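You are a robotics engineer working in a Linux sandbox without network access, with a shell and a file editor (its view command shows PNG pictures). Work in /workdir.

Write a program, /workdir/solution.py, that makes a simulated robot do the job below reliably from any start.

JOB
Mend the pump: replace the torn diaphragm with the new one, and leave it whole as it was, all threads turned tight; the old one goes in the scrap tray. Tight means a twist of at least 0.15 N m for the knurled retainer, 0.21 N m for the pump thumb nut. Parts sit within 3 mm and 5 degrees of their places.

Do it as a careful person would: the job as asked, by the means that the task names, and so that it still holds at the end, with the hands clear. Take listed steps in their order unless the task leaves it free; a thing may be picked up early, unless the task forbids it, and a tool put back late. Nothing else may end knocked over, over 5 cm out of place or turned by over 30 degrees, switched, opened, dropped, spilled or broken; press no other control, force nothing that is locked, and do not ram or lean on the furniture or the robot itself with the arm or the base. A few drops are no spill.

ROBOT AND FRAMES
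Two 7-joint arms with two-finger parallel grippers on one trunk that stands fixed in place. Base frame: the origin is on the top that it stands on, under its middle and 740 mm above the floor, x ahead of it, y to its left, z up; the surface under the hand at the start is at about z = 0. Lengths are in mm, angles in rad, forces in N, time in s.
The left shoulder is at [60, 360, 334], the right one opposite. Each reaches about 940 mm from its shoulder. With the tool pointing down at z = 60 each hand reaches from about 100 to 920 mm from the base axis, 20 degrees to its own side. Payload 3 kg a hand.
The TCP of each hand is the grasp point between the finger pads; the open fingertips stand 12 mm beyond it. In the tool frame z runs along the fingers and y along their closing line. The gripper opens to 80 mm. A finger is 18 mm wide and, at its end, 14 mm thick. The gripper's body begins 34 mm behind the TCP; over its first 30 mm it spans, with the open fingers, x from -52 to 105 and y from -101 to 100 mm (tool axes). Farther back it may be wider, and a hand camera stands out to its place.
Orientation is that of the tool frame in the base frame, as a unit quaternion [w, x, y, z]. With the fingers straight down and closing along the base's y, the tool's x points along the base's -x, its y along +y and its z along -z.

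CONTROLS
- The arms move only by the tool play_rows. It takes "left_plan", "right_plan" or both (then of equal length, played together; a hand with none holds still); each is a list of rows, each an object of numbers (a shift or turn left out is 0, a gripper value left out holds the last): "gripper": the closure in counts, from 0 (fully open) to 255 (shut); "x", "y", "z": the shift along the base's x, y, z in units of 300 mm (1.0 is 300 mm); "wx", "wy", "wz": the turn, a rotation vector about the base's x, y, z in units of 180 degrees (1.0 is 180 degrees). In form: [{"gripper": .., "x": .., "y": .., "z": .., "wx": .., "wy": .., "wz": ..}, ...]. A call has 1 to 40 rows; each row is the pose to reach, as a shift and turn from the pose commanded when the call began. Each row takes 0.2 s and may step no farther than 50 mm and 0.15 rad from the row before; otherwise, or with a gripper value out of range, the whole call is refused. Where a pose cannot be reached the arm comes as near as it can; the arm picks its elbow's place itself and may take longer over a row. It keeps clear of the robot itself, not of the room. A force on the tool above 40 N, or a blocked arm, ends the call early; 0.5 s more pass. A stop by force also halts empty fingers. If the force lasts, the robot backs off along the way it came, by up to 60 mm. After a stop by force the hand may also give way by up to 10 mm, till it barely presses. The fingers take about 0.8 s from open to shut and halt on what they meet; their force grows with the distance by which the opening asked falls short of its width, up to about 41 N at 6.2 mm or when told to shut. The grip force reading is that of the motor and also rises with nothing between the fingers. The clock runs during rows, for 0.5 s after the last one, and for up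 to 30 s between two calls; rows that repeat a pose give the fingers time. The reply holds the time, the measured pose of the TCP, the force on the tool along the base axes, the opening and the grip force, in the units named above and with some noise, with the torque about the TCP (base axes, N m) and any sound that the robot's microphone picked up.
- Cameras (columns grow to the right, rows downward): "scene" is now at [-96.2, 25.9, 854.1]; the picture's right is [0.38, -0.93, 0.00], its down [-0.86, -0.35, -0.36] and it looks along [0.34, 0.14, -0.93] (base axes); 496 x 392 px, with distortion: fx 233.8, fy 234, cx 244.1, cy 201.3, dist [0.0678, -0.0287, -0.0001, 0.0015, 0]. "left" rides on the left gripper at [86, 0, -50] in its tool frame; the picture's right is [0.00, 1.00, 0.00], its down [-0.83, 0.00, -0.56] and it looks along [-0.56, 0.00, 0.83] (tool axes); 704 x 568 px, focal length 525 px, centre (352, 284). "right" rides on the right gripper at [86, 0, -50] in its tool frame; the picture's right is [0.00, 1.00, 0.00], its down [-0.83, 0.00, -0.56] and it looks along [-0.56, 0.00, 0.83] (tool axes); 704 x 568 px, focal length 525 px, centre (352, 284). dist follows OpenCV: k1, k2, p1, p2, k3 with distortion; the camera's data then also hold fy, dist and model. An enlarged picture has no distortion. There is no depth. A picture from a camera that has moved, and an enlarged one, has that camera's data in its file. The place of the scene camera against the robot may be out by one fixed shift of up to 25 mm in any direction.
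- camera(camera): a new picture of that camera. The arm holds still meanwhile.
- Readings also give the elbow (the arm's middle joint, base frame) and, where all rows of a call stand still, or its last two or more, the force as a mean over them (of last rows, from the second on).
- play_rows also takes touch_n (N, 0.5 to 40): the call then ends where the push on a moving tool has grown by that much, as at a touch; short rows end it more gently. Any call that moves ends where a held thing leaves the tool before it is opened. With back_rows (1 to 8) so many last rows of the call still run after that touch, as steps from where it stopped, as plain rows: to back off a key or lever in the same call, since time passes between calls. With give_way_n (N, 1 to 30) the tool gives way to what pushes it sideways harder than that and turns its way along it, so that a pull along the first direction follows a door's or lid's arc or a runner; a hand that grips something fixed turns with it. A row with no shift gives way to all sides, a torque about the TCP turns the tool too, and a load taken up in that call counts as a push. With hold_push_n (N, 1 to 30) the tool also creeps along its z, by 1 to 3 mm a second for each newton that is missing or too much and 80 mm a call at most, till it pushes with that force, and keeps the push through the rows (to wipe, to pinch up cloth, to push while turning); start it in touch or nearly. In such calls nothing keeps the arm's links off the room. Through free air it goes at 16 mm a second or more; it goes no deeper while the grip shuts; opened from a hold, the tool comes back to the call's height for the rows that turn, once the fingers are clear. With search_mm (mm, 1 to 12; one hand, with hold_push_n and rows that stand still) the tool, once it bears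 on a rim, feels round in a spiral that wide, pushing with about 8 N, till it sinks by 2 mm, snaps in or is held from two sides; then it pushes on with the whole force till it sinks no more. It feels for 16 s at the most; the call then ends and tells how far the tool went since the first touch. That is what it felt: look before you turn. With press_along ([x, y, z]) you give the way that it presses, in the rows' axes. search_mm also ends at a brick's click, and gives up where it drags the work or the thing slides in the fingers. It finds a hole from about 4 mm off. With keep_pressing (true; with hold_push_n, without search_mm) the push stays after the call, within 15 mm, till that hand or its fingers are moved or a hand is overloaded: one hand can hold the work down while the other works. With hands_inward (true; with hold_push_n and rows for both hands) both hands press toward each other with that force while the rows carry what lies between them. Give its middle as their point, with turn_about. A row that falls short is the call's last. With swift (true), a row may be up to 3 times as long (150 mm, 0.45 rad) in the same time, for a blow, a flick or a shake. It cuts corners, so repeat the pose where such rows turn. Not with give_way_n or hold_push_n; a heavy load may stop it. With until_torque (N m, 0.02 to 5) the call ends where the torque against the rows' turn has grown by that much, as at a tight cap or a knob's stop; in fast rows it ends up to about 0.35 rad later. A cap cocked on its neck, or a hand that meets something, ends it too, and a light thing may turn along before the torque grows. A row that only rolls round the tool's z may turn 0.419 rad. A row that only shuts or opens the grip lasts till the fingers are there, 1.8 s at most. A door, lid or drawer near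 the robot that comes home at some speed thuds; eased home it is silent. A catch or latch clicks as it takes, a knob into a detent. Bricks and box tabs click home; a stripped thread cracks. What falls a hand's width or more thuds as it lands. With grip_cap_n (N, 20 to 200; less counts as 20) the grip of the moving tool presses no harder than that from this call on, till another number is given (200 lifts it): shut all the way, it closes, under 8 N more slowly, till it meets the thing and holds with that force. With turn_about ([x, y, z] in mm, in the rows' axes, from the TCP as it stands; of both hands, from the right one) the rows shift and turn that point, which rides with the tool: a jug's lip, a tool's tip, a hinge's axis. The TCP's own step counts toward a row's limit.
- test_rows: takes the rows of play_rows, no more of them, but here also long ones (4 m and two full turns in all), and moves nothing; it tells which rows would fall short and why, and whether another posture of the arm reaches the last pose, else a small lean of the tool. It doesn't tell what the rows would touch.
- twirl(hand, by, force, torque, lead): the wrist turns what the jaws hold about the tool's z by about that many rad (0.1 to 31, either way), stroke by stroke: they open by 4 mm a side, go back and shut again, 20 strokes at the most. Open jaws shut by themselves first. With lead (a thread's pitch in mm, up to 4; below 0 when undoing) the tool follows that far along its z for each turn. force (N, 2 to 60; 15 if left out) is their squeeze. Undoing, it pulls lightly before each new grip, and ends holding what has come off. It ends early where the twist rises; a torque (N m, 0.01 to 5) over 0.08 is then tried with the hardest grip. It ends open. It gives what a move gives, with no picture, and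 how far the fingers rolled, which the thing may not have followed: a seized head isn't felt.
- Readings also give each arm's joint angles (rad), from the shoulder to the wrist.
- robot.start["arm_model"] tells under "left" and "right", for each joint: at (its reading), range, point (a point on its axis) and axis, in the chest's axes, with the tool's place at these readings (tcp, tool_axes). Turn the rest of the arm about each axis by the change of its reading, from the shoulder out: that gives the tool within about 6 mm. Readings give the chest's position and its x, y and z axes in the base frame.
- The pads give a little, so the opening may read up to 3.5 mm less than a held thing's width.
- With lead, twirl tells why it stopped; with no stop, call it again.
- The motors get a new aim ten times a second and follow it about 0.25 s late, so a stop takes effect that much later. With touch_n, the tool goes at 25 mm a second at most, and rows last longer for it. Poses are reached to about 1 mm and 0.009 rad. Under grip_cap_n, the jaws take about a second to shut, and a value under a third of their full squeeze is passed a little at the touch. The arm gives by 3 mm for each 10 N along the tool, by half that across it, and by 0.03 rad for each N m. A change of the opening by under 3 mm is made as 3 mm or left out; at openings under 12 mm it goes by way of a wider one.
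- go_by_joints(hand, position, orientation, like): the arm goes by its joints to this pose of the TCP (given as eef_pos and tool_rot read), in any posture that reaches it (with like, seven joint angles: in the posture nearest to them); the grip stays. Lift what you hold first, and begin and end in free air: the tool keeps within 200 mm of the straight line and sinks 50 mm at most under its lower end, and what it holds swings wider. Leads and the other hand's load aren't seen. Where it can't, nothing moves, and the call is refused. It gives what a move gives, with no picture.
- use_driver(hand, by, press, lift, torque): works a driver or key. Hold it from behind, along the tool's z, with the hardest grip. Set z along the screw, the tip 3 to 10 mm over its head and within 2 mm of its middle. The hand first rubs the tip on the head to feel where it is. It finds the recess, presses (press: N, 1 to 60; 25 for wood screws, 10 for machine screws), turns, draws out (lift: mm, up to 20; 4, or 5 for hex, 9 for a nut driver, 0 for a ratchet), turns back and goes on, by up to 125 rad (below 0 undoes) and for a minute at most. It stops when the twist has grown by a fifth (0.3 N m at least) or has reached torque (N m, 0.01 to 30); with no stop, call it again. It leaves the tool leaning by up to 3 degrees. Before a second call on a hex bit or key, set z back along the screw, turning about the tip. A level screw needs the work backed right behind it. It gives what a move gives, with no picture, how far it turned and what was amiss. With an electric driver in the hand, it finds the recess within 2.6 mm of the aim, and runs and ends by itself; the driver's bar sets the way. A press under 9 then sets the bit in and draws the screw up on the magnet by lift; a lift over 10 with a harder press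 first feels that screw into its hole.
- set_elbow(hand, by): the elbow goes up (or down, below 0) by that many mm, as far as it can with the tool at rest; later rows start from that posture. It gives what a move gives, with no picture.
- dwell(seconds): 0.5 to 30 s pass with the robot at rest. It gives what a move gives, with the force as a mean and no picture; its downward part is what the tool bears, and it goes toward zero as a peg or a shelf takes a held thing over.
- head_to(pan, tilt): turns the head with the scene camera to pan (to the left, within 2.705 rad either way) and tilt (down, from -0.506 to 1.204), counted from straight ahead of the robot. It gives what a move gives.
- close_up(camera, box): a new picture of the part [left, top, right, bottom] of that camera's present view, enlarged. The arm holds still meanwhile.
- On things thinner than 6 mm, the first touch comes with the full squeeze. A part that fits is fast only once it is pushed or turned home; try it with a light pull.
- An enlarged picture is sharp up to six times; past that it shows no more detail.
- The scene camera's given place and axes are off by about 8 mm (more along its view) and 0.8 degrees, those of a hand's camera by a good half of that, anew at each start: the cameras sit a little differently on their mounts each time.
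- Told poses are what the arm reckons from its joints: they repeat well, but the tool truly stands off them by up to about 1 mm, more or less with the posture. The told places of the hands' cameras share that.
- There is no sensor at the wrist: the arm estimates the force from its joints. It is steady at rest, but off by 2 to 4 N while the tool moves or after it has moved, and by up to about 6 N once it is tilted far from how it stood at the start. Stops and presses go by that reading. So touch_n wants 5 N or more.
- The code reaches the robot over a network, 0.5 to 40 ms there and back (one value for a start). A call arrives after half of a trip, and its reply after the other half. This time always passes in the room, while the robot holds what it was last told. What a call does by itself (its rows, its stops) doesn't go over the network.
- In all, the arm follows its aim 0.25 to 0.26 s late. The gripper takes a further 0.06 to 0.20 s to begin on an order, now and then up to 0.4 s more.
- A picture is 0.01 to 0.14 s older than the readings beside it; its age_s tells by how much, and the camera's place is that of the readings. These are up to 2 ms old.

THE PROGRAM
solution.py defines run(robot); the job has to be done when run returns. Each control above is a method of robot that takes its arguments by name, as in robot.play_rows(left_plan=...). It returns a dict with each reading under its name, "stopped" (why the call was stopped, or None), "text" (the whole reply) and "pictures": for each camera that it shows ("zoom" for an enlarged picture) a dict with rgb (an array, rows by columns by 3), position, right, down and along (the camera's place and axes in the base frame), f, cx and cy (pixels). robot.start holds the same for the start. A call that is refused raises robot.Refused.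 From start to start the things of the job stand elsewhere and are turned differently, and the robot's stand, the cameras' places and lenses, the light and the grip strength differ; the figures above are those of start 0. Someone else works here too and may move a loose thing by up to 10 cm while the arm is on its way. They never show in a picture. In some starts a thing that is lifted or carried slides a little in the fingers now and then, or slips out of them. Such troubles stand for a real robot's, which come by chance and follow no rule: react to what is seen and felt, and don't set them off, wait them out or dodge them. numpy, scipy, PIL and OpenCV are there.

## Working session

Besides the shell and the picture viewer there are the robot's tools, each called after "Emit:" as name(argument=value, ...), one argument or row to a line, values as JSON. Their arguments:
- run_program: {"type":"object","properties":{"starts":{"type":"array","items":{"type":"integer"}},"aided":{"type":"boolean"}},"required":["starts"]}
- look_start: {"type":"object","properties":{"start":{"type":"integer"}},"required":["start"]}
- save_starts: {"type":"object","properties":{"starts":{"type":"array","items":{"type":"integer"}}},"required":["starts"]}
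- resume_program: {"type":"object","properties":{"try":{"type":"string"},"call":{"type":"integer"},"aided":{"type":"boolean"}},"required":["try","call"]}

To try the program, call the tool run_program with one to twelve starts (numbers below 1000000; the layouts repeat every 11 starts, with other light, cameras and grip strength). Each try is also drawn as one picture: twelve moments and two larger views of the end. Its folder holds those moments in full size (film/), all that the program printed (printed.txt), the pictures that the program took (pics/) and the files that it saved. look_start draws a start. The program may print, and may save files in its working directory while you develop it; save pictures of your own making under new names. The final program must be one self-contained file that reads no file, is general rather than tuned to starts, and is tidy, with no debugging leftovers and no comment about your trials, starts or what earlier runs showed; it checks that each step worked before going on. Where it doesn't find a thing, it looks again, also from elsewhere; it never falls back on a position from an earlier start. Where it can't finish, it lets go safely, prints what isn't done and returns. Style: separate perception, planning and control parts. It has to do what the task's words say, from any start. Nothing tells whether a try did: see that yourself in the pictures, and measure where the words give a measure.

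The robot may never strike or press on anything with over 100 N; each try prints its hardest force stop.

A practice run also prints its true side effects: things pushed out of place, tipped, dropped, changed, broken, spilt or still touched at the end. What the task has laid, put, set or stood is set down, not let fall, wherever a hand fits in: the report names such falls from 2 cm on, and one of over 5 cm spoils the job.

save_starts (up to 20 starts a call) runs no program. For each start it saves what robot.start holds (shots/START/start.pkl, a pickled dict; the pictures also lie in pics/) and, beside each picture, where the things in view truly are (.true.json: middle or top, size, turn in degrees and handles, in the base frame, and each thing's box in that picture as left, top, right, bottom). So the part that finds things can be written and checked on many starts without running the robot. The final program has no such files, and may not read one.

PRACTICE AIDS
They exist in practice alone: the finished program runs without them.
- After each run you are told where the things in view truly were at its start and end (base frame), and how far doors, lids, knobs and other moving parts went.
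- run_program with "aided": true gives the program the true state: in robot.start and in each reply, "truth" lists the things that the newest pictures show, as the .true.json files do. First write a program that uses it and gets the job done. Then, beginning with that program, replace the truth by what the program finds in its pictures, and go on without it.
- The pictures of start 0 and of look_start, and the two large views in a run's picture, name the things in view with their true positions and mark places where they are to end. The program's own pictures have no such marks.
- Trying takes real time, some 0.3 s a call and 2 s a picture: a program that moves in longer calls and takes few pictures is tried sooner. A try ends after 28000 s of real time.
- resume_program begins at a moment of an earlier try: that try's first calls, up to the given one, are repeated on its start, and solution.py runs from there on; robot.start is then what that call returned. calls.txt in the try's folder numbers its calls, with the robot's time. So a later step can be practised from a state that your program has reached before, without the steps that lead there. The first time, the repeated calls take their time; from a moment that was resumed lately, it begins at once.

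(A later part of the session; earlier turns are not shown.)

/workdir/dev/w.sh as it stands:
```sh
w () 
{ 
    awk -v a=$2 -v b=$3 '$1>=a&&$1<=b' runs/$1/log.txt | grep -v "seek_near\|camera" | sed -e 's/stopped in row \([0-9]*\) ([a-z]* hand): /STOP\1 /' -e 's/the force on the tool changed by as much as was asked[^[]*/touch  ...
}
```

```bash
cd /workdir; for s in 76 77 78 79 80 81; do echo "== $s"; grep -E "PRINT|DROP|LOST|FORCED|turn_over|FALLEN" runs/034_start$s/log.txt | cut -c1-190 | sed 's/PRINT Trouble: //' | awk '{k=$0; sub(/^ *[0-9.]+ /,"",k); if(k!=p)print; p=k}' | head -42; done
```

```text
== 76
  312.6 DROP head gasket [226.  82. 185.]
  314.2 the head gasket slipped out of the fingers.
  382.2 DROP chamber plate [ 403. -110.  148.]
  385.4 the chamber plate slipped out of the fingers.
  417.1  FALLEN chamber plate 3 [ 455. -295.] [480.6 -313.5 -3.4] y179.4 t19.4 mid [ 477.9 -313.6    4.1] sup 0.16 tint 0.74 [([415.0, -116.0, 41.0], -114.0, 0)]
  433.6  FALLEN chamber plate 3 [ 403. -111.] [416.4 -117.3 33.4] y-113.9 t0.0 mid [ 416.4 -117.3   41.4] sup 0.80 tint 0.99 [([415.0, -116.0, 41.0], -114.0, 0)]
  615.1 DROP torn diaphragm [222. 123. 185.]
  617.6 the torn diaphragm slipped out of the fingers.
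  652.3  FALLEN torn diaphragm 3 [53. 16.] [30.5 45.0 27.5] y-110.7 t90.0 mid [29.8 43.1 27.5] sup 0.36 tint 0.98 [([216.0, 121.0, 90.0], -85.0, 29)]
  671.3  FALLEN torn diaphragm 3 [221. 122.] [218.3 121.0 87.9] y-149.5 t30.2 mid [217.4 120.5  89.6] sup 0.85 tint 1.00 [([216.0, 121.0, 90.0], -85.0, 29)]
 1016.0 DROP valve plate [ 402. -110.  126.]
 1018.1 the valve plate slipped out of the fingers.
 1045.5  FALLEN valve plate 3 [382. 126.] [388.8 167.5 12.8] y-89.5 t28.0 mid [386.7 167.3  16.7] sup 0.39 tint 0.63 [([401.0, -111.0, 29.0], -113.0, 0)]
 1063.8  FALLEN valve plate 3 [ 402. -110.] [402.5 -111.4 24.5] y-113.5 t0.0 mid [ 402.5 -111.4   29. ] sup 0.97 tint 0.99 [([401.0, -111.0, 29.0], -113.0, 0)]
 1090.5 FORCED FLIP
 1090.5 turn_over valve plate
 1108.2 the right arm did not get there: stopped in row 2 (right hand): the force on the tool passed its limit at 40 N (the readings are from after the stop); the commanded po
 1143.1  FALLEN valve plate 3 [ 553. -142.] [552.3 -141.0 0.2] y112.4 t0.0 mid [ 552.3 -141.     4.7] sup 0.95 tint 0.99 [([551.0, -140.0, 5.0], 113.0, 0)]
 1206.9 the head gasket has shifted in the fingers.
 1263.1 the pump head is not as expected.
 1293.1  FALLEN pump head 3 [ 403. -112.] [403.7 -110.7 0.3] y-99.4 t0.0 mid [ 403.7 -110.7   10.3] sup 0.83 tint 0.96 [([392.0, -108.0, 10.0], -99.0, 0)]
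 1315.4 DROP pump head [ 404. -111.  157.]
 1318.3 the pump head slipped out of the fingers.
 1346.2  FALLEN pump head 3 [ 414. -115.] [414.5 -113.4 0.4] y-105.7 t0.0 mid [ 414.5 -113.4   10.4] sup 0.85 tint 0.96 [([403.0, -110.0, 10.0], -105.0, 0)]
== 77
  305.4 DROP head gasket [248. 162. 185.]
  307.3 the head gasket slipped out of the fingers.
  350.7 DROP valve plate [ 402. -109.   51.]
  352.4 the valve plate slipped out of the fingers.
  382.2  FALLEN valve plate 3 [ 482. -235.] [479.4 -243.1 16.6] y-175.1 t17.9 mid [ 478.  -243.    20.9] sup 0.09 tint 0.20 [([401.0, -111.0, 29.0], -91.0, 0)]
  406.0  FALLEN valve plate 3 [ 402. -109.] [400.8 -110.2 21.9] y-90.5 t0.0 mid [ 400.8 -110.2   26.4] sup 0.90 tint 1.00 [([401.0, -111.0, 29.0], -91.0, 0)]
  427.1 the right arm did not get there: stopped in row 1 (right hand): the force on the tool passed its limit at 40 N (the readings are from after the stop); the commanded po
  458.9  FALLEN valve plate 3 [469. 122.] [433.4 78.3 16.5] y-107.5 t17.6 mid [433.6  79.6  20.8] sup 0.27 tint 0.87 [([402.0, -112.0, 29.0], -91.0, 0)]
  479.3  FALLEN valve plate 3 [ 401. -110.] [401.5 -110.9 22.6] y-91.3 t0.0 mid [ 401.5 -110.9   27.1] sup 0.90 tint 0.99 [([402.0, -112.0, 29.0], -91.0, 0)]
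  656.8 DROP retainer [ 457. -111.  185.]
  661.8 the retainer slipped out of the fingers.
  691.6  FALLEN retainer 3 [412.  -5.] [399.7 42.2 21.9] y-165.3 t88.2 mid [393.4  40.5  22.2] sup 0.46 tint 1.00 [([396.0, -111.0, 48.0], -112.0, 124)]
  705.7  FALLEN retainer 3 [ 544. -120.] [506.3 -142.5 5.9] y179.1 t55.6 mid [ 501.  -142.4    9.6] sup -0.07 tint 0.00 [([396.0, -111.0, 48.0], -112.0, 124)]
  718.1  FALLEN retainer 3 [ 403. -108.] [410.5 -107.2 51.3] y-123.5 t18.0 mid [ 409.4 -108.9   57.5] sup 0.38 tint 0.98 [([396.0, -111.0, 48.0], -112.0, 124)]
  739.8  FALLEN retainer 3 [ 449. -248.] [448.7 -252.4 21.5] y88.9 t89.2 mid [ 448.9 -245.9   21.6] sup 0.47 tint 0.99 [([396.0, -111.0, 48.0], -112.0, 124)]
  755.9  FALLEN retainer 3 [329. -38.] [326.4 -38.5 15.4] y2.7 t17.5 mid [328.3 -38.4  21.6] sup 0.38 tint 1.00 [([396.0, -111.0, 48.0], -112.0, 124)]
  772.8  FALLEN retainer 3 [ 479. -229.] [504.8 -273.5 28.4] y0.1 t85.0 mid [ 511.3 -273.4   28.9] sup 0.36 tint 1.00 [([396.0, -111.0, 48.0], -112.0, 124)]
  791.8  FALLEN retainer 3 [289. -99.] [287.2 -98.7 16.3] y-89.8 t0.0 mid [287.2 -98.7  22.8] sup 0.32 tint 1.00 [([396.0, -111.0, 48.0], -112.0, 124)]
  802.2  FALLEN retainer 3 [310.  71.] [276.5 19.0 76.2] y99.0 t94.9 mid [275.5  25.4  75.7] sup 0.44 tint 1.00 [([396.0, -111.0, 48.0], -112.0, 124)]
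  820.1  FALLEN retainer 3 [265.  68.] [247.2 103.2 99.9] y38.6 t90.5 mid [252.3 107.3  99.9] sup 0.36 tint 1.00 [([396.0, -111.0, 48.0], -112.0, 124)]
  840.2  FALLEN retainer 3 [504. 119.] [539.8 107.4 5.9] y15.3 t60.5 mid [545.3 108.9   9.1] sup 0.36 tint 1.00 [([396.0, -111.0, 48.0], -112.0, 124)]
  855.6  FALLEN retainer 3 [221.  56.] [235.2 61.8 25.7] y-170.4 t72.7 mid [229.   60.8  27.6] sup 0.32 tint 0.67 [([396.0, -111.0, 48.0], -112.0, 124)]
  872.1  FALLEN retainer 3 [300. 161.] [285.1 193.6 3.7] y7.0 t90.1 mid [291.6 194.4   3.7] sup 0.36 tint 1.00 [([396.0, -111.0, 48.0], -112.0, 124)]
  889.3  FALLEN retainer 3 [249. 162.] [290.9 187.7 57.9] y-168.7 t95.1 mid [284.6 186.5  57.3] sup 0.48 tint 0.76 [([396.0, -111.0, 48.0], -112.0, 124)]
  904.0  FALLEN retainer 2 [606. 119.] [618.2 94.6 20.2] y14.9 t68.1 mid [624.   96.1  22.6] sup 0.48 tint 1.00 [([396.0, -111.0, 48.0], -112.0, 124)]
  923.0  FALLEN retainer 3 [201. 144.] [214.7 150.9 69.1] y-170.5 t92.7 mid [208.3 149.9  68.8] sup 0.48 tint 1.00 [([396.0, -111.0, 48.0], -112.0, 124)]
  951.0  FALLEN retainer 2 [236. 236.] [246.1 221.3 52.0] y101.5 t91.5 mid [244.8 227.7  51.9] sup 0.67 tint 1.00 [([396.0, -111.0, 48.0], -112.0, 124)]
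  977.2 the fingers shut to 18 mm, not 26 mm.
 1028.7  FALLEN retainer 2 [246. 221.] [217.0 211.7 22.0] y108.8 t90.6 mid [214.9 217.9  22. ] sup 0.63 tint 1.00 [([396.0, -111.0, 48.0], -112.0, 124)]
 1028.7 the right arm does not reach [231. 248.  15.].
 1064.3  FALLEN retainer 3 [ 5. 18.] [-2.6 50.6 28.3] y-89.8 t91.9 mid [-2.5 44.1 28.1] sup 0.42 tint 1.00 [([396.0, -111.0, 48.0], -112.0, 124)]
 1076.7  FALLEN retainer 3 [217. 212.] [229.4 228.3 15.7] y-79.4 t82.4 mid [230.5 221.9  16.5] sup 0.35 tint 1.00 [([396.0, -111.0, 48.0], -112.0, 124)]
 1090.4  FALLEN retainer 2 [235. 235.] [241.0 232.8 46.3] y-78.8 t87.7 mid [242.2 226.4  46.6] sup 0.68 tint 1.00 [([396.0, -111.0, 48.0], -112.0, 124)]
 1117.6 the fingers met something on their way down.
 1152.4  FALLEN retainer 2 [241. 233.] [247.3 214.8 16.4] y99.7 t92.8 mid [246.2 221.2  16. ] sup 0.71 tint 1.00 [([396.0, -111.0, 48.0], -112.0, 124)]
 1177.3 the fingers met something on their way down.
 1222.8  FALLEN retainer 3 [247. 215.] [216.6 223.0 22.0] y-77.5 t88.2 mid [218.1 216.6  22.2] sup 0.41 tint 1.00 [([396.0, -111.0, 48.0], -112.0, 124)]
 1243.3  FALLEN retainer 2 [235. 234.] [240.4 232.4 46.2] y-77.6 t88.0 mid [241.8 226.1  46.4] sup 0.67 tint 1.00 [([396.0, -111.0, 48.0], -112.0, 124)]
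 1263.4 the fingers met something on their way down.
 1312.5  FALLEN retainer 2 [240. 232.] [218.7 211.6 21.9] y112.1 t90.8 mid [216.3 217.6  21.8] sup 0.59 tint 1.00 [([396.0, -111.0, 48.0], -112.0, 124)]
 1330.7  FALLEN retainer 3 [248. 161.] [278.6 179.8 64.5] y18.4 t89.6 mid [284.8 181.9  64.5] sup 0.31 tint 0.67 [([396.0, -111.0, 48.0], -112.0, 124)]
 1351.2  FALLEN retainer 3 [483.  12.] [485.2 11.2 10.4] y-83.6 t89.7 mid [485.9   4.7  10.4] sup 0.41 tint 1.00 [([396.0, -111.0, 48.0], -112.0, 124)]
== 78
  315.4 DROP head gasket [269.   7. 185.]
  317.7 the head gasket slipped out of the fingers.
  348.9  FALLEN head gasket 3 [138.  -8.] [136.5 -8.9 0.0] y-6.1 t0.0 mid [136.5  -8.9   2. ] sup 0.81 tint 0.93 [([137.0, -10.0, 2.0], -6.0, 180)]
  397.9 DROP valve plate [215. 111. 156.]
  399.4 the valve plate slipped out of the fingers.
  439.1 DROP chamber plate [215. 111. 185.]
  442.1 the chamber plate slipped out of the fingers.
  619.4 DROP torn diaphragm [195. -89. 178.]
  623.8 the torn diaphragm slipped out of the fingers.
  658.5  FALLEN torn diaphragm 3 [59.  2.] [36.9 39.2 27.3] y-123.3 t90.1 mid [35.8 37.6 27.3] sup 0.24 tint 0.74 [([241.0, -124.0, 30.0], -95.0, 104)]
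  674.9  FALLEN torn diaphragm 3 [196. -89.] [241.7 -122.7 31.5] y167.1 t75.1 mid [ 239.8 -122.3   32. ] sup 0.71 tint 1.00 [([241.0, -124.0, 30.0], -95.0, 104)]
 1001.5 the valve plate slipped out of the fingers.
 1028.8 turn_over valve plate
 1048.2 the right arm did not get there: stopped in row 2 (right hand): the force on the tool passed its limit at 40 N (the readings are from after the stop); the commanded po
 1086.9  FALLEN valve plate 3 [ 549. -137.] [548.8 -137.0 0.0] y112.3 t0.0 mid [ 548.8 -137.     4.5] sup 0.82 tint 0.96 [([550.0, -138.0, 5.0], 112.0, 0)]
 1122.3 the valve plate has shifted in the fingers.
 1168.8 turn_over valve plate
 1187.3 the right arm did not get there: stopped in row 2 (right hand): the force on the tool passed its limit at 40 N (the readings are from after the stop); the commanded po
 1225.8  FALLEN valve plate 3 [ 548. -138.] [548.6 -137.9 0.5] y112.4 t0.0 mid [ 548.6 -137.9    5. ] sup 0.86 tint 0.96 [([549.0, -139.0, 5.0], 113.0, 0)]
 1248.9 the fingers shut to 40 mm, not 48 mm.
 1287.4  FALLEN valve plate 3 [ 563. -226.] [563.0 -225.4 0.3] y113.0 t0.0 mid [ 563.  -225.4    4.8] sup 0.90 tint 0.95 [([564.0, -227.0, 5.0], 113.0, 0)]
 1324.4 the valve plate has shifted in the fingers.
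 1368.4 turn_over valve plate
 1376.9 the right arm did not get there: stopped in row 8 (right hand): the force on the tool passed its limit at 40 N (the readings are from after the stop); the commanded po
 1421.5 turn_over valve plate
 1428.1 the right arm did not get there: stopped in row 21 (right hand): the force on the tool passed its limit at 40 N (the readings are from after the stop); the commanded p
 1474.7 turn_over valve plate
 1483.5 the right arm did not get there: stopped in row 8 (right hand): the force on the tool passed its limit at 40 N (the readings are from after the stop); the commanded po
 1530.2 turn_over valve plate
 1538.5 the right arm did not get there: stopped in row 3 (right hand): the force on the tool passed its limit at 46 N (the readings are from after the stop); the commanded po
 1585.4 turn_over valve plate
 1590.3 the valve plate slipped out of the fingers.
 1618.7  FALLEN valve plate 3 [383. -50.] [383.8 -49.2 -0.2] y-54.6 t0.0 mid [383.8 -49.2   4.3] sup 0.86 tint 0.97 [([385.0, -50.0, 5.0], -54.0, 0)]
 1646.1 the valve plate is held askew.
 1746.3 DROP pump head [327. -60. 185.]
 1748.2 the pump head slipped out of the fingers.
 1781.3  FALLEN pump head 3 [346. -87.] [346.5 -86.0 0.0] y-77.0 t0.0 mid [346.5 -86.   10. ] sup 0.71 tint 0.94 [([338.0, -89.0, 10.0], -77.0, 0)]
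 1806.8  FALLEN thumb nut 3 [275. -86.] [280.2 -97.3 14.2] y120.2 t90.1 mid [275.9 -89.9  14.2] sup 0.83 tint 0.76 [([277.0, -91.0, 15.0], -150.0, 90), ([-1580.0, -407.0, -725.0], -178.0, 90
 1825.9 the fingers met something on their way down.
 1854.6  FALLEN pump head 3 [346. -86.] [346.3 -86.1 0.1] y-77.0 t0.0 mid [346.3 -86.1  10.1] sup 0.81 tint 0.95 [([338.0, -89.0, 10.0], -77.0, 0)]
 1885.6 the pump head is held askew.
== 79
  854.5 DROP valve plate [ 487. -172.  111.]
  856.4 the valve plate slipped out of the fingers.
  885.2  FALLEN valve plate 3 [488.  16.] [440.6 57.9 11.6] y-82.9 t31.9 mid [443.   58.3  15.4] sup 0.30 tint 0.89 [([486.0, -172.0, 29.0], -90.0, 0)]
  906.0  FALLEN valve plate 3 [ 486. -172.] [486.1 -171.8 23.0] y-90.2 t0.0 mid [ 486.1 -171.8   27.5] sup 0.96 tint 0.97 [([486.0, -172.0, 29.0], -90.0, 0)]
  938.8 FORCED FLIP
  938.8 turn_over valve plate
  991.6 the valve plate had to be turned over.
 1020.5  FALLEN valve plate 3 [ 610. -106.] [610.6 -105.1 -0.8] y-89.9 t0.0 mid [ 610.6 -105.1    3.7] sup 0.60 tint 0.99 [([611.0, -105.0, 5.0], 90.0, 180)]
 1048.1  FALLEN valve plate 3 [ 488. -170.] [491.0 -163.3 24.3] y-90.3 t9.3 mid [ 491.8 -163.3   28.7] sup 0.07 tint 0.00 [([611.0, -105.0, 5.0], 90.0, 180)]
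 1074.9  FALLEN valve plate 3 [610. -76.] [610.3 -104.9 -0.5] y-89.9 t0.0 mid [ 610.3 -104.9    4. ] sup 0.74 tint 0.97 [([611.0, -105.0, 5.0], 90.0, 180)]
 1100.8 the valve plate is held askew.
 1129.5 the valve plate slipped out of the fingers.
 1157.9  FALLEN valve plate 3 [487.  13.] [441.9 58.5 0.8] y-80.3 t4.1 mid [442.2  58.4   5.3] sup 0.32 tint 0.80 [([485.0, -171.0, 29.0], 91.0, 180)]
 1179.6  FALLEN valve plate 3 [ 487. -171.] [484.9 -170.8 23.1] y-89.7 t0.0 mid [ 484.9 -170.8   27.6] sup 0.78 tint 1.00 [([485.0, -171.0, 29.0], 91.0, 180)]
 1208.4 turn_over valve plate
 1227.1 the right arm did not get there: stopped in row 2 (right hand): the force on the tool passed its limit at 40 N (the readings are from after the stop); the commanded po
 1261.0  FALLEN valve plate 3 [ 588. -162.] [589.6 -160.4 -0.7] y90.0 t0.0 mid [ 589.6 -160.4    3.8] sup 0.75 tint 0.96 [([589.0, -160.0, 5.0], -90.0, 180)]
 1292.6 turn_over valve plate
 1297.0 the valve plate slipped out of the fingers.
 1322.1  FALLEN valve plate 3 [ 321. -182.] [323.9 -178.7 8.6] y-61.5 t23.4 mid [ 322.4 -179.5   12.7] sup 0.74 tint 1.00 [([323.0, -179.0, 14.0], -61.0, 157)]
 1352.2 the valve plate had to be shoved into the open.
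 1379.1  FALLEN valve plate 3 [ 348. -153.] [348.6 -150.5 8.8] y-27.8 t22.5 mid [ 347.8 -152.    13. ] sup 0.74 tint 0.97 [([348.0, -152.0, 13.0], -28.0, 157)]
 1400.1 the right arm did not get there: stopped in row 7 (right hand): the force on the tool passed its limit at 40 N (the readings are from after the stop); the commanded po
 1427.9  FALLEN valve plate 3 [ 373. -180.] [372.3 -179.3 -0.9] y-29.0 t0.0 mid [ 372.3 -179.3    3.6] sup 0.71 tint 0.99 [([372.0, -179.0, 5.0], -29.0, 180)]
 1459.4 turn_over valve plate
 1478.2 the right arm did not get there: stopped in row 2 (right hand): the force on the tool passed its limit at 40 N (the readings are from after the stop); the commanded po
 1515.2  FALLEN valve plate 3 [ 588. -160.] [589.0 -160.5 -0.9] y90.1 t0.0 mid [ 589.  -160.5    3.6] sup 0.75 tint 0.96 [([589.0, -160.0, 5.0], 90.0, 180)]
 1546.9 turn_over valve plate
 1565.4 the right arm did not get there: stopped in row 3 (right hand): the force on the tool passed its limit at 40 N (the readings are from after the stop); the commanded po
 1603.6  FALLEN valve plate 3 [ 588. -162.] [589.4 -160.7 -0.9] y90.0 t0.0 mid [ 589.4 -160.7    3.6] sup 0.74 tint 0.96 [([589.0, -161.0, 5.0], 90.0, 180)]
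 1635.1 turn_over valve plate
 1638.4 the valve plate slipped out of the fingers.
 1664.3  FALLEN valve plate 3 [233. -66.] [235.4 -65.9 4.7] y-56.8 t13.4 mid [234.6 -66.5   9.1] sup 0.61 tint 0.97 [([235.0, -66.0, 10.0], -56.0, 169)]
 1687.6  FALLEN thumb nut 3 [ 380. -119.] [380.3 -117.8 -0.2] y-90.2 t0.0 mid [ 380.3 -117.8    8.3] sup 0.87 tint 1.00 [([440.0, -110.0, 9.0], -92.0, 0), ([380.0, -118.0, 9.0], -94.0, 0)]
 1717.1 the right arm did not get there: stopped in row 5 (right hand): the arm was blocked (arm near the robot's body); the commanded pose is now the measured one.
 1720.6 the right arm did not get there: out of reach.
 1725.2 LOST valve plate that went wrong too often
 1727.6 the right arm does not reach [ 487. -171.   25.].
 1728.3 the right arm did not get there: out of reach.
 1738.3 LOST head gasket that went wrong too often
 1740.7 the right arm does not reach [ 488. -170.   14.].
 1741.4 the right arm did not get there: out of reach.
== 80
  353.2 DROP chamber plate [215. 102. 185.]
  355.9 the chamber plate slipped out of the fingers.
  535.6 DROP torn diaphragm [177. -68. 185.]
  539.7 the torn diaphragm slipped out of the fingers.
  572.4  FALLEN torn diaphragm 3 [ 241. -298.] [204.3 -323.2 40.0] y0.5 t95.0 mid [ 206.3 -323.2   39.8] sup 0.40 tint 0.85 [([233.0, -47.0, 10.0], 58.0, 162)]
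  589.8  FALLEN torn diaphragm 3 [174. -79.] [200.2 -108.5 21.2] y0.2 t90.1 mid [ 202.2 -108.5   21.2] sup 0.30 tint 0.56 [([233.0, -47.0, 10.0], 58.0, 162)]
  608.7  FALLEN torn diaphragm 3 [224.  -7.] [234.5 -47.3 7.4] y-151.6 t17.6 mid [234.  -47.5   9.3] sup 0.82 tint 1.00 [([233.0, -47.0, 10.0], 58.0, 162)]
  681.9 DROP new diaphragm [231. 528.  65.]
  683.2 the new diaphragm slipped out of the fingers.
  998.8 turn_over valve plate
 1046.8 the valve plate had to be turned over.
 1076.4  FALLEN valve plate 3 [ 550. -138.] [550.7 -139.1 -0.5] y-66.6 t0.0 mid [ 550.7 -139.1    4. ] sup 0.69 tint 0.97 [([550.0, -139.0, 5.0], 113.0, 180)]
 1101.3 turn_over valve plate
 1148.0 the valve plate had to be turned over.
 1177.1  FALLEN valve plate 3 [ 552. -122.] [553.3 -123.1 -0.5] y-66.7 t0.0 mid [ 553.3 -123.1    4. ] sup 0.89 tint 0.99 [([552.0, -123.0, 5.0], -67.0, 0)]
 1195.5 DROP valve plate [ 553. -123.  185.]
 1199.4 the valve plate slipped out of the fingers.
 1230.0  FALLEN valve plate 3 [ 553. -121.] [553.4 -122.3 -0.2] y-66.7 t0.0 mid [ 553.4 -122.3    4.3] sup 0.90 tint 0.96 [([553.0, -122.0, 5.0], -67.0, 0)]
 1251.9 the valve plate is held askew.
 1295.7 turn_over valve plate
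 1314.0 the right arm did not get there: stopped in row 2 (right hand): the force on the tool passed its limit at 40 N (the readings are from after the stop); the commanded po
 1350.5  FALLEN valve plate 3 [ 532. -140.] [532.6 -140.9 -0.6] y112.5 t0.0 mid [ 532.6 -140.9    3.9] sup 0.90 tint 0.95 [([532.0, -141.0, 5.0], 112.0, 0)]
 1393.9 turn_over valve plate
 1412.2 the right arm did not get there: stopped in row 2 (right hand): the force on the tool passed its limit at 40 N (the readings are from after the stop); the commanded po
 1446.0  FALLEN valve plate 3 [ 552. -140.] [551.7 -140.4 -0.2] y112.3 t0.0 mid [ 551.7 -140.4    4.3] sup 0.90 tint 0.95 [([551.0, -140.0, 5.0], 112.0, 0)]
 1490.3 turn_over valve plate
 1509.1 the right arm did not get there: stopped in row 3 (right hand): the force on the tool passed its limit at 44 N (the readings are from after the stop); the commanded po
 1545.8  FALLEN valve plate 3 [ 532. -140.] [532.1 -140.8 -0.3] y112.4 t0.0 mid [ 532.1 -140.8    4.2] sup 0.90 tint 0.95 [([531.0, -141.0, 5.0], 112.0, 0)]
 1589.0 turn_over valve plate
 1607.9 the right arm did not get there: stopped in row 2 (right hand): the force on the tool passed its limit at 40 N (the readings are from after the stop); the commanded po
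 1644.1  FALLEN valve plate 3 [ 552. -140.] [552.1 -140.7 -0.2] y112.4 t0.0 mid [ 552.1 -140.7    4.3] sup 0.92 tint 0.96 [([551.0, -141.0, 5.0], 112.0, 0)]
 1688.5 turn_over valve plate
 1707.0 the right arm did not get there: stopped in row 2 (right hand): the force on the tool passed its limit at 40 N (the readings are from after the stop); the commanded po
 1741.0  FALLEN valve plate 3 [ 552. -140.] [552.4 -140.4 -0.1] y112.7 t0.0 mid [ 552.4 -140.4    4.4] sup 0.89 tint 0.96 [([551.0, -140.0, 5.0], 112.0, 0)]
 1784.8 turn_over valve plate
 1803.1 the right arm did not get there: stopped in row 2 (right hand): the force on the tool passed its limit at 40 N (the readings are from after the stop); the commanded po
 1838.0  FALLEN valve plate 3 [ 553. -140.] [552.5 -141.0 -0.5] y112.2 t0.0 mid [ 552.5 -141.     4. ] sup 0.89 tint 0.96 [([552.0, -141.0, 5.0], 112.0, 0)]
 1882.7 turn_over valve plate
 1901.3 the right arm did not get there: stopped in row 2 (right hand): the force on the tool passed its limit at 40 N (the readings are from after the stop); the commanded po
 1938.1  FALLEN valve plate 3 [ 552. -140.] [552.0 -140.8 -0.2] y112.5 t0.0 mid [ 552.  -140.8    4.3] sup 0.92 tint 0.95 [([551.0, -141.0, 5.0], 112.0, 0)]
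 1950.2 PRINT Traceback (most recent call last):
== 81
  343.9 DROP valve plate [246. 137. 185.]
  346.0 the valve plate slipped out of the fingers.
  387.2 DROP chamber plate [ 407. -120.  131.]
  391.7 the chamber plate slipped out of the fingers.
  423.8  FALLEN chamber plate 3 [ 482. -284.] [467.0 -309.8 -4.6] y-179.5 t15.7 mid [ 464.8 -309.9    3.1] sup 0.19 tint 0.68 [([403.0, -124.0, 41.0], -88.0, 0)]
  442.5  FALLEN chamber plate 3 [ 408. -120.] [402.5 -121.9 31.9] y-87.8 t0.0 mid [ 402.5 -121.9   39.9] sup 0.69 tint 1.00 [([403.0, -124.0, 41.0], -88.0, 0)]
  605.9 the retainer slipped out of the fingers.
  640.3  FALLEN retainer 3 [ 527. -178.] [526.8 -179.5 -2.0] y-72.8 t0.0 mid [ 526.8 -179.5    4.5] sup 0.77 tint 0.93 [([529.0, -180.0, 7.0], -41.0, 0)]
  659.6 the retainer slipped out of the fingers.
  689.9  FALLEN retainer 3 [ 533. -173.] [532.2 -175.2 -0.9] y-49.9 t0.0 mid [ 532.2 -175.2    5.6] sup 0.79 tint 0.91 [([533.0, -176.0, 7.0], -38.0, 0)]
  796.8 DROP new diaphragm [297. -73. 168.]
  801.4 the new diaphragm slipped out of the fingers.
  837.5  FALLEN new diaphragm 3 [417.  44.] [392.1 25.4 4.9] y0.5 t92.3 mid [394.1  25.4   4.8] sup 0.49 tint 0.70 [([251.0, -83.0, 24.0], -136.0, 114)]
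  851.1  FALLEN new diaphragm 3 [297. -73.] [249.4 -85.0 28.0] y21.0 t60.1 mid [251.  -84.4  29. ] sup 0.27 tint 0.35 [([251.0, -83.0, 24.0], -136.0, 114)]
  865.3  FALLEN new diaphragm 3 [ 336. -149.] [342.8 -141.4 33.2] y-115.8 t37.3 mid [ 342.3 -142.5   34.8] sup 0.18 tint 0.32 [([251.0, -83.0, 24.0], -136.0, 114)]
  888.9  FALLEN new diaphragm 3 [569.  72.] [521.7 29.7 15.5] y0.1 t74.9 mid [523.6  29.7  16. ] sup 0.36 tint 0.65 [([251.0, -83.0, 24.0], -136.0, 114)]
  906.9  FALLEN new diaphragm 3 [ 188. -101.] [230.5 -66.2 46.1] y17.3 t75.5 mid [232.3 -65.6  46.6] sup 0.10 tint 0.02 [([251.0, -83.0, 24.0], -136.0, 114)]
  923.1  FALLEN new diaphragm 3 [241.  27.] [246.6 27.2 89.1] y22.9 t52.4 mid [248.1  27.8  90.3] sup 0.19 tint 0.68 [([251.0, -83.0, 24.0], -136.0, 114)]
  939.5  FALLEN new diaphragm 3 [ 407. -120.] [435.3 -115.1 34.3] y-0.1 t89.0 mid [ 437.3 -115.1   34.3] sup 0.30 tint 0.59 [([251.0, -83.0, 24.0], -136.0, 114)]
  964.3  FALLEN new diaphragm 3 [419. -13.] [393.9 32.7 28.7] y0.9 t91.3 mid [395.9  32.8  28.7] sup 0.53 tint 1.00 [([251.0, -83.0, 24.0], -136.0, 114)]
  985.5  FALLEN new diaphragm 3 [11. 29.] [-34.9 -1.7 15.1] y-31.8 t37.7 mid [-33.9  -2.3  16.7] sup 0.39 tint 0.98 [([251.0, -83.0, 24.0], -136.0, 114)]
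 1006.5  FALLEN new diaphragm 3 [281.  48.] [304.6 77.8 3.5] y178.4 t89.8 mid [302.6  77.9   3.5] sup 0.20 tint 0.98 [([251.0, -83.0, 24.0], -136.0, 114)]
 1024.7  FALLEN new diaphragm 3 [325.  60.] [311.4 57.7 34.5] y-159.7 t88.5 mid [309.5  57.   34.5] sup 0.53 tint 1.00 [([251.0, -83.0, 24.0], -136.0, 114)]
 1039.4  FALLEN new diaphragm 3 [204. 110.] [209.7 136.7 38.4] y20.8 t86.8 mid [211.5 137.4  38.5] sup 0.47 tint 1.00 [([251.0, -83.0, 24.0], -136.0, 114)]
 1069.6  FALLEN new diaphragm 3 [421.  80.] [432.1 86.8 28.9] y163.5 t90.5 mid [430.2  87.4  28.9] sup 0.45 tint 0.84 [([251.0, -83.0, 24.0], -136.0, 114)]
 1086.2  FALLEN new diaphragm 3 [247. 137.] [292.2 153.1 1.1] y-167.4 t72.6 mid [290.3 152.7   1.7] sup 0.14 tint 0.95 [([251.0, -83.0, 24.0], -136.0, 114)]
 1102.8  FALLEN new diaphragm 3 [297. 146.] [291.1 143.0 35.6] y20.6 t75.8 mid [292.9 143.7  36.1] sup 0.43 tint 0.99 [([251.0, -83.0, 24.0], -136.0, 114)]
 1119.0  FALLEN new diaphragm 3 [ 513. -200.] [503.5 -204.3 20.6] y-27.7 t37.6 mid [ 504.6 -204.9   22.2] sup 0.04 tint 0.33 [([251.0, -83.0, 24.0], -136.0, 114)]
 1147.1  FALLEN new diaphragm 3 [247. -85.] [249.4 -83.7 21.3] y18.1 t68.0 mid [251.2 -83.1  22.1] sup 0.31 tint 0.20 [([251.0, -83.0, 24.0], -136.0, 114)]
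 1161.0 the left arm did not get there: out of reach.
 1185.8  FALLEN new diaphragm 3 [417.  44.] [393.5 50.0 27.9] y0.5 t92.4 mid [395.5  50.   27.8] sup 0.48 tint 0.77 [([251.0, -83.0, 24.0], -136.0, 114)]
 1199.4  FALLEN new diaphragm 3 [297. -73.] [249.6 -84.3 27.3] y20.2 t59.8 mid [251.2 -83.7  28.3] sup 0.27 tint 0.36 [([251.0, -83.0, 24.0], -136.0, 114)]
 1212.9  FALLEN new diaphragm 3 [ 336. -149.] [342.6 -141.1 33.2] y-113.9 t37.7 mid [ 342.1 -142.2   34.8] sup 0.18 tint 0.32 [([251.0, -83.0, 24.0], -136.0, 114)]
 1238.5  FALLEN new diaphragm 3 [241. -90.] [248.3 -83.3 24.3] y18.3 t66.7 mid [250.1 -82.8  25. ] sup 0.46 tint 0.26 [([251.0, -83.0, 24.0], -136.0, 114)]
 1251.7  FALLEN new diaphragm 3 [ 188. -101.] [147.6 -62.6 45.8] y108.4 t89.7 mid [147.  -60.7  45.8] sup 0.13 tint 0.00 [([251.0, -83.0, 24.0], -136.0, 114)]
 1264.1  FALLEN new diaphragm 3 [241.  27.] [236.9 72.2 81.1] y-71.3 t91.3 mid [237.5  70.3  81.1] sup 0.24 tint 0.99 [([251.0, -83.0, 24.0], -136.0, 114)]
 1280.3  FALLEN new diaphragm 3 [ 407. -120.] [435.8 -119.3 34.4] y-0.4 t88.6 mid [ 437.8 -119.3   34.5] sup 0.27 tint 0.49 [([251.0, -83.0, 24.0], -136.0, 114)]
 1314.4  FALLEN new diaphragm 3 [419. -16.] [398.0 29.5 28.3] y-179.6 t88.4 mid [396.   29.5  28.4] sup 0.59 tint 1.00 [([251.0, -83.0, 24.0], -136.0, 114)]
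 1331.1  FALLEN new diaphragm 3 [281.  48.] [298.7 85.2 3.3] y2.8 t90.1 mid [300.7  85.3   3.3] sup 0.16 tint 0.93 [([251.0, -83.0, 24.0], -136.0, 114)]
 1346.7  FALLEN new diaphragm 3 [325.  60.] [306.9 57.7 38.6] y19.1 t87.9 mid [308.7  58.4  38.7] sup 0.49 tint 1.00 [([251.0, -83.0, 24.0], -136.0, 114)]
 1361.3  FALLEN new diaphragm 3 [204. 110.] [209.9 136.6 37.8] y20.7 t86.7 mid [211.8 137.3  37.9] sup 0.44 tint 1.00 [([251.0, -83.0, 24.0], -136.0, 114)]
 1391.4  FALLEN new diaphragm 3 [421.  80.] [396.4 33.6 4.3] y-179.5 t87.1 mid [394.4  33.6   4.4] sup 0.46 tint 0.74 [([251.0, -83.0, 24.0], -136.0, 114)]
```

```bash
cd /workdir; cat > dev/sum.sh <<'EOF'
#!/bin/bash
# sum.sh RUN_startN [lines]
echo "== $1"; grep -E "PRINT|DROP|LOST|FORCED|turn_over|FALLEN" /workdir/runs/$1/log.txt | sed -E 's/PRINT Trouble: //; s/FALLEN ([a-z ]+) [0-9] (\[[^]]*\]) \[[^]]*\] y[-0-9.]+ (t[0-9.]+) mid/F \1 \2 \3/; s/the right arm did not get there: stopped in //; s/ \(right hand\)//; s/ \(the readings.*//; s/  +/ /g; s/\.0,/,/g' | cut -c1-135 | awk '{k=$0; sub(/^ *[0-9.]+ /,"",k); if(k!=p)print; p=k}' | grep -v "slipped out" | head -${2:-30}
EOF
chmod +x dev/sum.sh; for s in 82 83 84 85 86 87; do dev/sum.sh 034_start$s 26; done
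```

```text
== 034_start82
 287.6 DROP pump head [ 392. -110. 94.]
 327.1 F pump head [ 392. -108.] t0.0 [ 392.7 -108.6 9.7] sup 0.85 tint 0.95 [([382, -109, 10.0], -88, 0)]
 378.4 DROP head gasket [ 393. -109. 105.]
 415.3 F head gasket [ 393. -110.] t0.0 [ 394.1 -110.2 21.9] sup 0.86 tint 0.96 [([393, -110, 22.0], -90, 0)]
 787.6 DROP retainer [425. -20. 58.]
 821.5 F retainer [425. -20.] t0.0 [425.2 -20.7 6.7] sup 0.86 tint 0.88 [([424, -20, 7.0], -64, 0)]
 989.0 DROP chamber plate [ 395. -109. 125.]
 1020.6 F chamber plate [ 201. -315.] t18.9 [ 241.4 -288.7 11.2] sup 0.24 tint 0.90 [([395, -108, 41.0], -90, 0)]
 1050.0 F chamber plate [ 395. -109.] t0.0 [ 396. -108.5 40.5] sup 0.81 tint 0.99 [([395, -108, 41.0], -90, 0)]
 1111.2 FORCED FLIP
 1111.2 turn_over valve plate
 1129.2 row 3: the force on the tool passed its limit at 40 N
 1164.7 F valve plate [552. -99.] t0.0 [552.1 -99.6 4.3] sup 0.94 tint 0.96 [([551, -99, 5.0], 112, 0)]
== 034_start83
 286.0 DROP pump head [229. 63. 185.]
 337.7 DROP head gasket [ 407. -130. 72.]
 374.8 F head gasket [ 406. -131.] t0.0 [ 405. -130.4 21.4] sup 0.85 tint 0.94 [([407, -130, 22.0], -112, 0)]
 430.9 F head gasket [ 405. -131.] t0.0 [ 393.5 -123.1 21.6] sup 0.88 tint 0.93 [([395, -123, 22.0], -110, 0)]
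 454.8 the fingers met something on their way down.
 485.8 F head gasket [ 393. -123.] t0.0 [ 386.4 -120.6 21.5] sup 0.91 tint 0.93 [([388, -120, 22.0], -110, 0)]
 518.5 the head gasket had to be shoved into the open.
 551.3 F head gasket [ 519. -170.] t0.0 [ 515.3 -168. 22.2] sup 0.74 tint 0.94 [([517, -167, 22.0], -108, 0)]
 578.8 F pump head [401. 102.] t28.1 [427.5 92.3 21.8] sup 0.20 tint 0.35 [([512, -167, 10.0], -110, 0)]
 603.0 F pump head [ 407. -130.] t30.4 [ 451.5 -175. 45.2] sup 0.03 tint 0.06 [([512, -167, 10.0], -110, 0)]
 628.5 F pump head [ 343. -160.] t0.0 [ 303.8 -142.1 5. ] sup -0.06 tint 0.00 [([512, -167, 10.0], -110, 0)]
 652.5 F pump head [ 515. -168.] t3.2 [ 524.6 -169.8 9.3] sup 0.17 tint 0.37 [([512, -167, 10.0], -110, 0)]
 683.3 F pump head [ 295. -100.] t14.9 [269. -61. 57.3] sup -0.02 tint 0.01 [([512, -167, 10.0], -110, 0)]
 704.1 F pump head [303. 37.] t25.4 [345. 66.4 105.7] sup 0.01 tint 0.12 [([512, -167, 10.0], -110, 0)]
 736.6 F pump head [261. 19.] t4.3 [267.7 18. 14. ] sup -0.18 tint 0.00 [([512, -167, 10.0], -110, 0)]
 778.5 F pump head [225. -8.] t31.7 [230.7 -1.2 16.4] sup -0.05 tint 0.12 [([512, -167, 10.0], -110, 0)]
 809.2 F pump head [262. 118.] t3.4 [216.6 99.2 110.1] sup 0.06 tint 0.00 [([512, -167, 10.0], -110, 0)]
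 840.6 F pump head [213. 101.] t0.0 [215. 100.9 97.6] sup 0.03 tint 0.00 [([512, -167, 10.0], -110, 0)]
 879.9 F pump head [175. 67.] t0.0 [171.3 63.3 77.2] sup 0.06 tint 0.00 [([512, -167, 10.0], -110, 0)]
 922.7 F pump head [175. 166.] t28.5 [173.4 172.3 4. ] sup -0.00 tint 0.00 [([512, -167, 10.0], -110, 0)]
 984.1 F pump head [399. 70.] t28.9 [427. 94.4 20.9] sup 0.19 tint 0.38 [([512, -167, 10.0], -110, 0)]
 1059.3 F pump head [ 91. -110.] t27.9 [ 102.6 -120.3 38.2] sup 0.11 tint 0.00 [([512, -167, 10.0], -110, 0)]
 1135.1 DROP chamber plate [214. 101. 185.]
 1284.5 DROP retainer [268. -33. 185.]
 1318.0 F retainer [ 80. -149.] t90.1 [ 83.3 -153.1 33.5] sup 0.52 tint 0.59 [([85, -146, 18.0], 87, 90)]
 1335.9 F retainer [283. -71.] t14.3 [ 295. -100.8 21.4] sup 0.29 tint 0.93 [([85, -146, 18.0], 87, 90)]
== 034_start84
 312.8 DROP head gasket [228. 121. 170.]
 539.9 DROP torn diaphragm [227. 121. 128.]
 709.8 DROP retainer [ 361. -154. 185.]
 744.1 F retainer [422. 109.] t53.4 [427.4 104.6 15.8] sup 0.59 tint 0.80 [([404, -177, 56.0], -9, 0)]
 755.8 F retainer [ 290. -140.] t17.9 [ 290.7 -100.8 21.5] sup 0.35 tint 0.91 [([404, -177, 56.0], -9, 0)]
 770.0 F retainer [ 289. -100.] t21.1 [ 290.5 -100.5 19.7] sup 0.31 tint 1.00 [([404, -177, 56.0], -9, 0)]
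 788.2 F retainer [ 345. -160.] t16.9 [ 345.1 -159.8 20.2] sup 0.33 tint 0.99 [([404, -177, 56.0], -9, 0)]
 814.0 F retainer [437. -5.] t68.8 [434.9 32.7 14.8] sup 0.53 tint 1.00 [([404, -177, 56.0], -9, 0)]
 832.5 F retainer [ 409. -129.] t0.0 [ 406. -176.7 55.5] sup 0.60 tint 1.00 [([404, -177, 56.0], -9, 0)]
 1054.6 FORCED FLIP
 1054.6 turn_over valve plate
 1095.8 the valve plate had to be turned over.
 1130.9 F valve plate [ 550. -152.] t0.0 [ 550.8 -153.6 4.5] sup 0.65 tint 0.99 [([550, -153, 5.0], 115, 180)]
 1151.0 DROP valve plate [ 551. -154. 85.]
 1183.0 F valve plate [ 552. -152.] t0.0 [ 552.1 -152.4 4.2] sup 0.71 tint 0.99 [([551, -152, 5.0], 115, 180)]
 1204.9 the valve plate is held askew.
 1237.8 turn_over valve plate
 1256.5 row 2: the force on the tool passed its limit at 56 N
 1294.5 F valve plate [ 571. -178.] t0.0 [ 572.3 -179.6 4.3] sup 0.68 tint 0.96 [([571, -179, 5.0], -68, 180)]
 1317.2 the fingers met something on their way down.
 1359.8 F valve plate [ 514. -184.] t0.0 [ 515.1 -183.2 3.5] sup 0.54 tint 0.95 [([515, -183, 5.0], -68, 180)]
 1378.3 F valve plate [ 572. -180.] t0.0 [ 527.5 -212.3 4.7] sup 0.29 tint 0.68 [([515, -183, 5.0], -68, 180)]
 1391.6 F valve plate [ 410. -129.] t11.5 [ 409.4 -130. 28.9] sup 0.09 tint 0.00 [([515, -183, 5.0], -68, 180)]
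 1414.0 F valve plate [ 502. -156.] t0.0 [ 515.4 -182.9 4.4] sup 0.70 tint 0.95 [([515, -183, 5.0], -68, 180)]
 1448.0 turn_over valve plate
 1494.1 the valve plate had to be turned over.
== 034_start85
 610.8 DROP new diaphragm [228. 124. 166.]
 807.2 DROP chamber plate [381. -49. 110.]
 836.8 F chamber plate [ 461. -300.] t17.3 [ 465.4 -307.3 21.7] sup 0.28 tint 0.75 [([381, -49, 41.0], -89, 0)]
 857.7 F chamber plate [381. -48.] t0.0 [380.1 -48.9 39.6] sup 0.93 tint 0.99 [([381, -49, 41.0], -89, 0)]
 911.5 DROP valve plate [382. -49. 111.]
 941.9 F valve plate [ 396. -307.] t26.1 [ 391.6 -300.3 16.6] sup 0.15 tint 0.03 [([382, -49, 29.0], -89, 0)]
 961.9 F valve plate [382. -49.] t0.0 [381.2 -48.9 27.7] sup 0.96 tint 0.99 [([382, -49, 29.0], -89, 0)]
 1048.9 FORCED FLIP
 1048.9 turn_over pump head
 1088.3 the pump head had to be turned over.
 1119.7 F pump head [ 564. -112.] t0.0 [ 563.1 -110.7 9.2] sup 0.80 tint 1.00 [([554, -113, 10.0], 106, 180)]
 1143.7 DROP pump head [ 563. -111. 128.]
 1174.0 F pump head [ 562. -109.] t0.0 [ 561.7 -109.1 8.7] sup 0.80 tint 1.00 [([553, -112, 10.0], 106, 180)]
 1199.2 the pump head is held askew.
 1233.0 turn_over pump head
 1272.2 the pump head had to be turned over.
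 1304.3 F pump head [524. -88.] t0.0 [525.7 -89.6 9.2] sup 0.85 tint 0.97 [([517, -92, 10.0], -75, 0)]
== 034_start86
 324.6 DROP valve plate [ 375. -159. 151.]
 356.4 F valve plate [ 451. -285.] t0.0 [ 417.1 -315.3 4.2] sup 0.12 tint 0.08 [([382, -166, 29.0], -90, 0)]
 378.9 F valve plate [ 375. -159.] t0.0 [ 382. -165.7 27.7] sup 0.67 tint 0.95 [([382, -166, 29.0], -90, 0)]
 554.4 DROP retainer [290. -90. 185.]
 587.8 F retainer [277. -60.] t0.0 [277.7 -61. 5.6] sup 0.77 tint 0.87 [([278, -61, 7.0], -27, 0)]
 637.4 DROP torn diaphragm [228. 134. 128.]
 713.4 DROP new diaphragm [223. 521. 66.]
 742.8 the new diaphragm is not as expected.
 1126.8 LOST new diaphragm that went wrong too often
 1138.6 the right arm does not reach [221. 499. 27.].
 1156.3 LOST new diaphragm the new diaphragm is nowhere to be seen
 1352.7 DROP chamber plate [ 375. -160. 155.]
 1384.8 F chamber plate [ 204. -366.] t13.5 [ 239.5 -323.8 21.5] sup 0.30 tint 0.95 [([376, -160, 41.0], -89, 0)]
 1408.7 F chamber plate [ 374. -160.] t0.0 [ 375. -159.8 40. ] sup 0.70 tint 1.00 [([376, -160, 41.0], -89, 0)]
 1450.1 the pump is not as expected.
 1506.1 F chamber plate [227. 134.] t0.0 [227.1 134.3 85.2] sup 0.80 tint 1.00 [([228, 135, 86.0], -100, 0)]
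 1532.0 the chamber plate is held askew.
 1587.4 F chamber plate [ 204. -370.] t17.1 [ 239.2 -325.9 26.8] sup 0.22 tint 1.00 [([375, -160, 41.0], -90, 0)]
 1610.7 F chamber plate [ 374. -160.] t0.0 [ 373.5 -159.9 40.1] sup 0.70 tint 0.99 [([375, -160, 41.0], -90, 0)]
 1651.2 the pump is not as expected.
 1655.3 the chamber plate is not on the pump.
 1686.6 F chamber plate [227. 135.] t0.0 [227.3 133.8 85.3] sup 0.88 tint 1.00 [([228, 134, 86.0], -99, 0)]
 1711.7 the chamber plate is held askew.
 1889.1 DROP pump head [ 377. -160. 71.]
 1915.6 F pump head [ 376. -160.] t0.0 [ 377.6 -160.6 9.9] sup 0.71 tint 0.95 [([368, -161, 10.0], -89, 0)]
 1950.3 PRINT Traceback (most recent call last):
== 034_start87
 313.6 DROP head gasket [214. 117. 156.]
 356.8 DROP valve plate [214. 117. 185.]
 562.5 DROP torn diaphragm [178. -67. 185.]
 597.4 F torn diaphragm [108. 2.] t0.0 [108.1 1.2 1.6] sup 0.85 tint 1.00 [([109, 2, 2.0], -63, 0)]
 1003.8 FORCED FLIP
 1003.8 turn_over valve plate
 1051.9 the valve plate had to be turned over.
 1083.0 F valve plate [ 550. -144.] t0.0 [ 550.9 -143.6 4.3] sup 0.70 tint 0.96 [([552, -143, 5.0], 112, 180)]
 1110.3 turn_over valve plate
 1128.6 row 3: the force on the tool passed its limit at 49 N
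 1166.8 F valve plate [ 528. -140.] t0.0 [ 528.6 -141.3 4.3] sup 0.73 tint 0.95 [([529, -141, 5.0], -68, 180)]
 1196.6 turn_over valve plate
 1241.7 the valve plate had to be turned over.
 1269.1 F valve plate [ 544. -102.] t0.0 [ 543.7 -102.8 4.2] sup 0.89 tint 0.96 [([545, -102, 5.0], -68, 0)]
 1291.5 the valve plate is held askew.
```

```bash
cd /workdir; grep -h BADGE runs/034_start*/log.txt | awk '{print $3,$4,$5,$NF}' | sort | uniq -c; . dev/w.sh; w 034_start80 985 1000 170 12; w 034_start80 1306 1316 190 12;  w 034_start84 1248 1258 190 12; w 034_start79 1220 1228 190
```

```text
     14 pump head False t0
      1 pump head True t180
     36 valve plate False t0
      2 valve plate False t1
     15 valve plate True t0
      2 valve plate True t179
      8 valve plate True t180
 986.2 #502 r 11 [412.5 -127.2 184.4] y-90.0 t0.1 F [-0.6 2.1 1.1] w 47.6 [0.316 -0.12 0.274 2.641 0.061 0.618 -1.031]
 986.2 fit valve plate
 988.9 #504 r 11 [213.0 102.1 168.9] y-60.1 t0.1 F [-0.5 1.9 1.6] w 47.6 [0.635 0.106 0.607 2.436 -0.101 0.621 -0.77]
 988.9 BADGE valve plate False TRUTH [213.0 103.0 156.0] y-60 t0
 988.9 hold [-0.3 0.7 -12.2] y0.1 t0.3 -> [213.5 102.7 156.7] y-60.0 t0.2 TRUTH [213.0 103.0 156.0] y-60 t0
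 989.9 #506 r 2 [213.1 100.7 166.1] y-60.2 t0.2 F [-0.2 0.5 1.9] w 47.6 
 992.0 #507 r 8 t [213.1 101.5 149.6] y-60.1 t0.3 F [1.0 2.9 0.9] w 47.6 
 992.0 push_home valve plate
 992.9 #508 r 2 [213.1 101.2 150.3] y-60.1 t0.3 F [1.3 2.9 0.7] w 47.6 
 998.1 #509 r 23 t [213.1 101.4 110.8] y-60.1 t0.1 F [1.5 1.8 0.0] w 47.6 STOP23 touch 
 998.8 #510 r 1 [213.2 101.4 110.7] y-60.1 t0.1 F [0.8 -0.6 6.0] w 47.6 
 998.8 BADGE valve plate True TRUTH [213.0 102.0 98.0] y-60 t0
 1306.4 #689 r 19 [531.1 -140.0 52.0] y112.3 t0.1 F [0.8 1.0 1.9] w 47.6 [-0.04 0.497 0.422 2.288 -0.476 0.438 1.955]
 1307.5 #690 r 3 [531.1 -139.9 26.1] y112.4 t0.1 F [-0.4 1.3 1.9] w 47.6 
 1309.4 #691 r 7 t [531.2 -140.3 12.9] y112.4 t0.1 F [1.3 -0.2 3.4] w 47.6 
 1310.5 #692 r 2 [531.2 -140.3 12.8] y112.4 t0.1 F [1.5 0.0 2.9] w 61.6 
 1313.2 #693 r 11 [544.2 -175.1 60.1] y112.5 t48.8 F [0.2 0.2 1.6] w 61.6 [-0.628 0.759 0.778 2.161 0.442 0.745 0.873]
 1314.0 #694 r 3 [545.8 -177.9 53.9] y112.5 t48.7 F [-0.1 1.8 1.8] w 61.6 STOP2 the force on the tool passed its limit at 40 N (the reading 
 1314.0 PRINT Trouble: the right arm did not get there: STOP2 the force on the tool passed its limit at 40 N (the readings are from after the stop); the commanded pose is now the measured on
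 1314.0 recover valve plate
 1248.4 #663 r 17 [571.6 -180.3 53.6] y112.6 t0.4 F [-0.1 0.1 0.2] w 47.7 [0.295 0.483 0.038 2.231 -0.059 0.429 1.56]
 1249.6 #664 r 3 [571.0 -179.7 27.9] y112.2 t0.4 F [-1.3 -1.5 0.2] w 47.7 
 1251.7 #665 r 8 t [571.8 -180.2 14.1] y112.2 t0.1 F [0.4 -0.2 2.1] w 47.7 
 1252.8 #666 r 2 [571.8 -180.2 13.9] y112.2 t0.1 F [-0.3 0.5 1.0] w 61.7 
 1255.6 #667 r 11 [585.1 -214.0 65.8] y111.1 t47.5 F [-0.4 0.8 11.7] w 61.7 [-0.408 0.693 0.501 1.993 0.557 0.949 0.82]
 1256.5 #668 r 3 [587.1 -216.0 61.5] y109.0 t46.2 F [2.8 -1.2 -1.5] w 61.7 STOP2 the force on the tool passed its limit at 56 N (the reading 
 1256.5 PRINT Trouble: the right arm did not get there: STOP2 the force on the tool passed its limit at 56 N (the readings are from after the stop); the commanded pose is now the measured on
 1256.5 recover valve plate
 1220.3 #608 r 3 [589.8 -159.7 26.9] y89.9 t0.3 F [-2.4 -1.5 0.9] w 47.7 
 1222.4 #609 r 8 t [589.9 -159.2 12.7] y89.8 t0.1 F [0.4 0.0 1.4] w 47.7 
 1223.5 #610 r 2 [589.7 -159.2 12.6] y89.8 t0.2 F [0.2 0.2 1.2] w 61.7 
 1226.2 #611 r 11 [590.5 -198.3 61.4] y90.0 t48.7 F [-1.3 -1.5 -0.7] w 61.7 [0.351 0.578 -0.255 2.11 1.381 1.005 0.583]
 1227.1 #612 r 3 [590.3 -201.1 50.8] y89.7 t48.5 F [0.5 -1.1 -0.7] w 61.7 STOP2 the force on the tool passed its limit at 40 N (the reading 
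 1227.1 PRINT Trouble: the right arm did not get there: STOP2 the force on the tool passed its limit at 40 N (the readings are from after the stop); the commanded pose is now the measured on
 1227.1 recover valve plate
```

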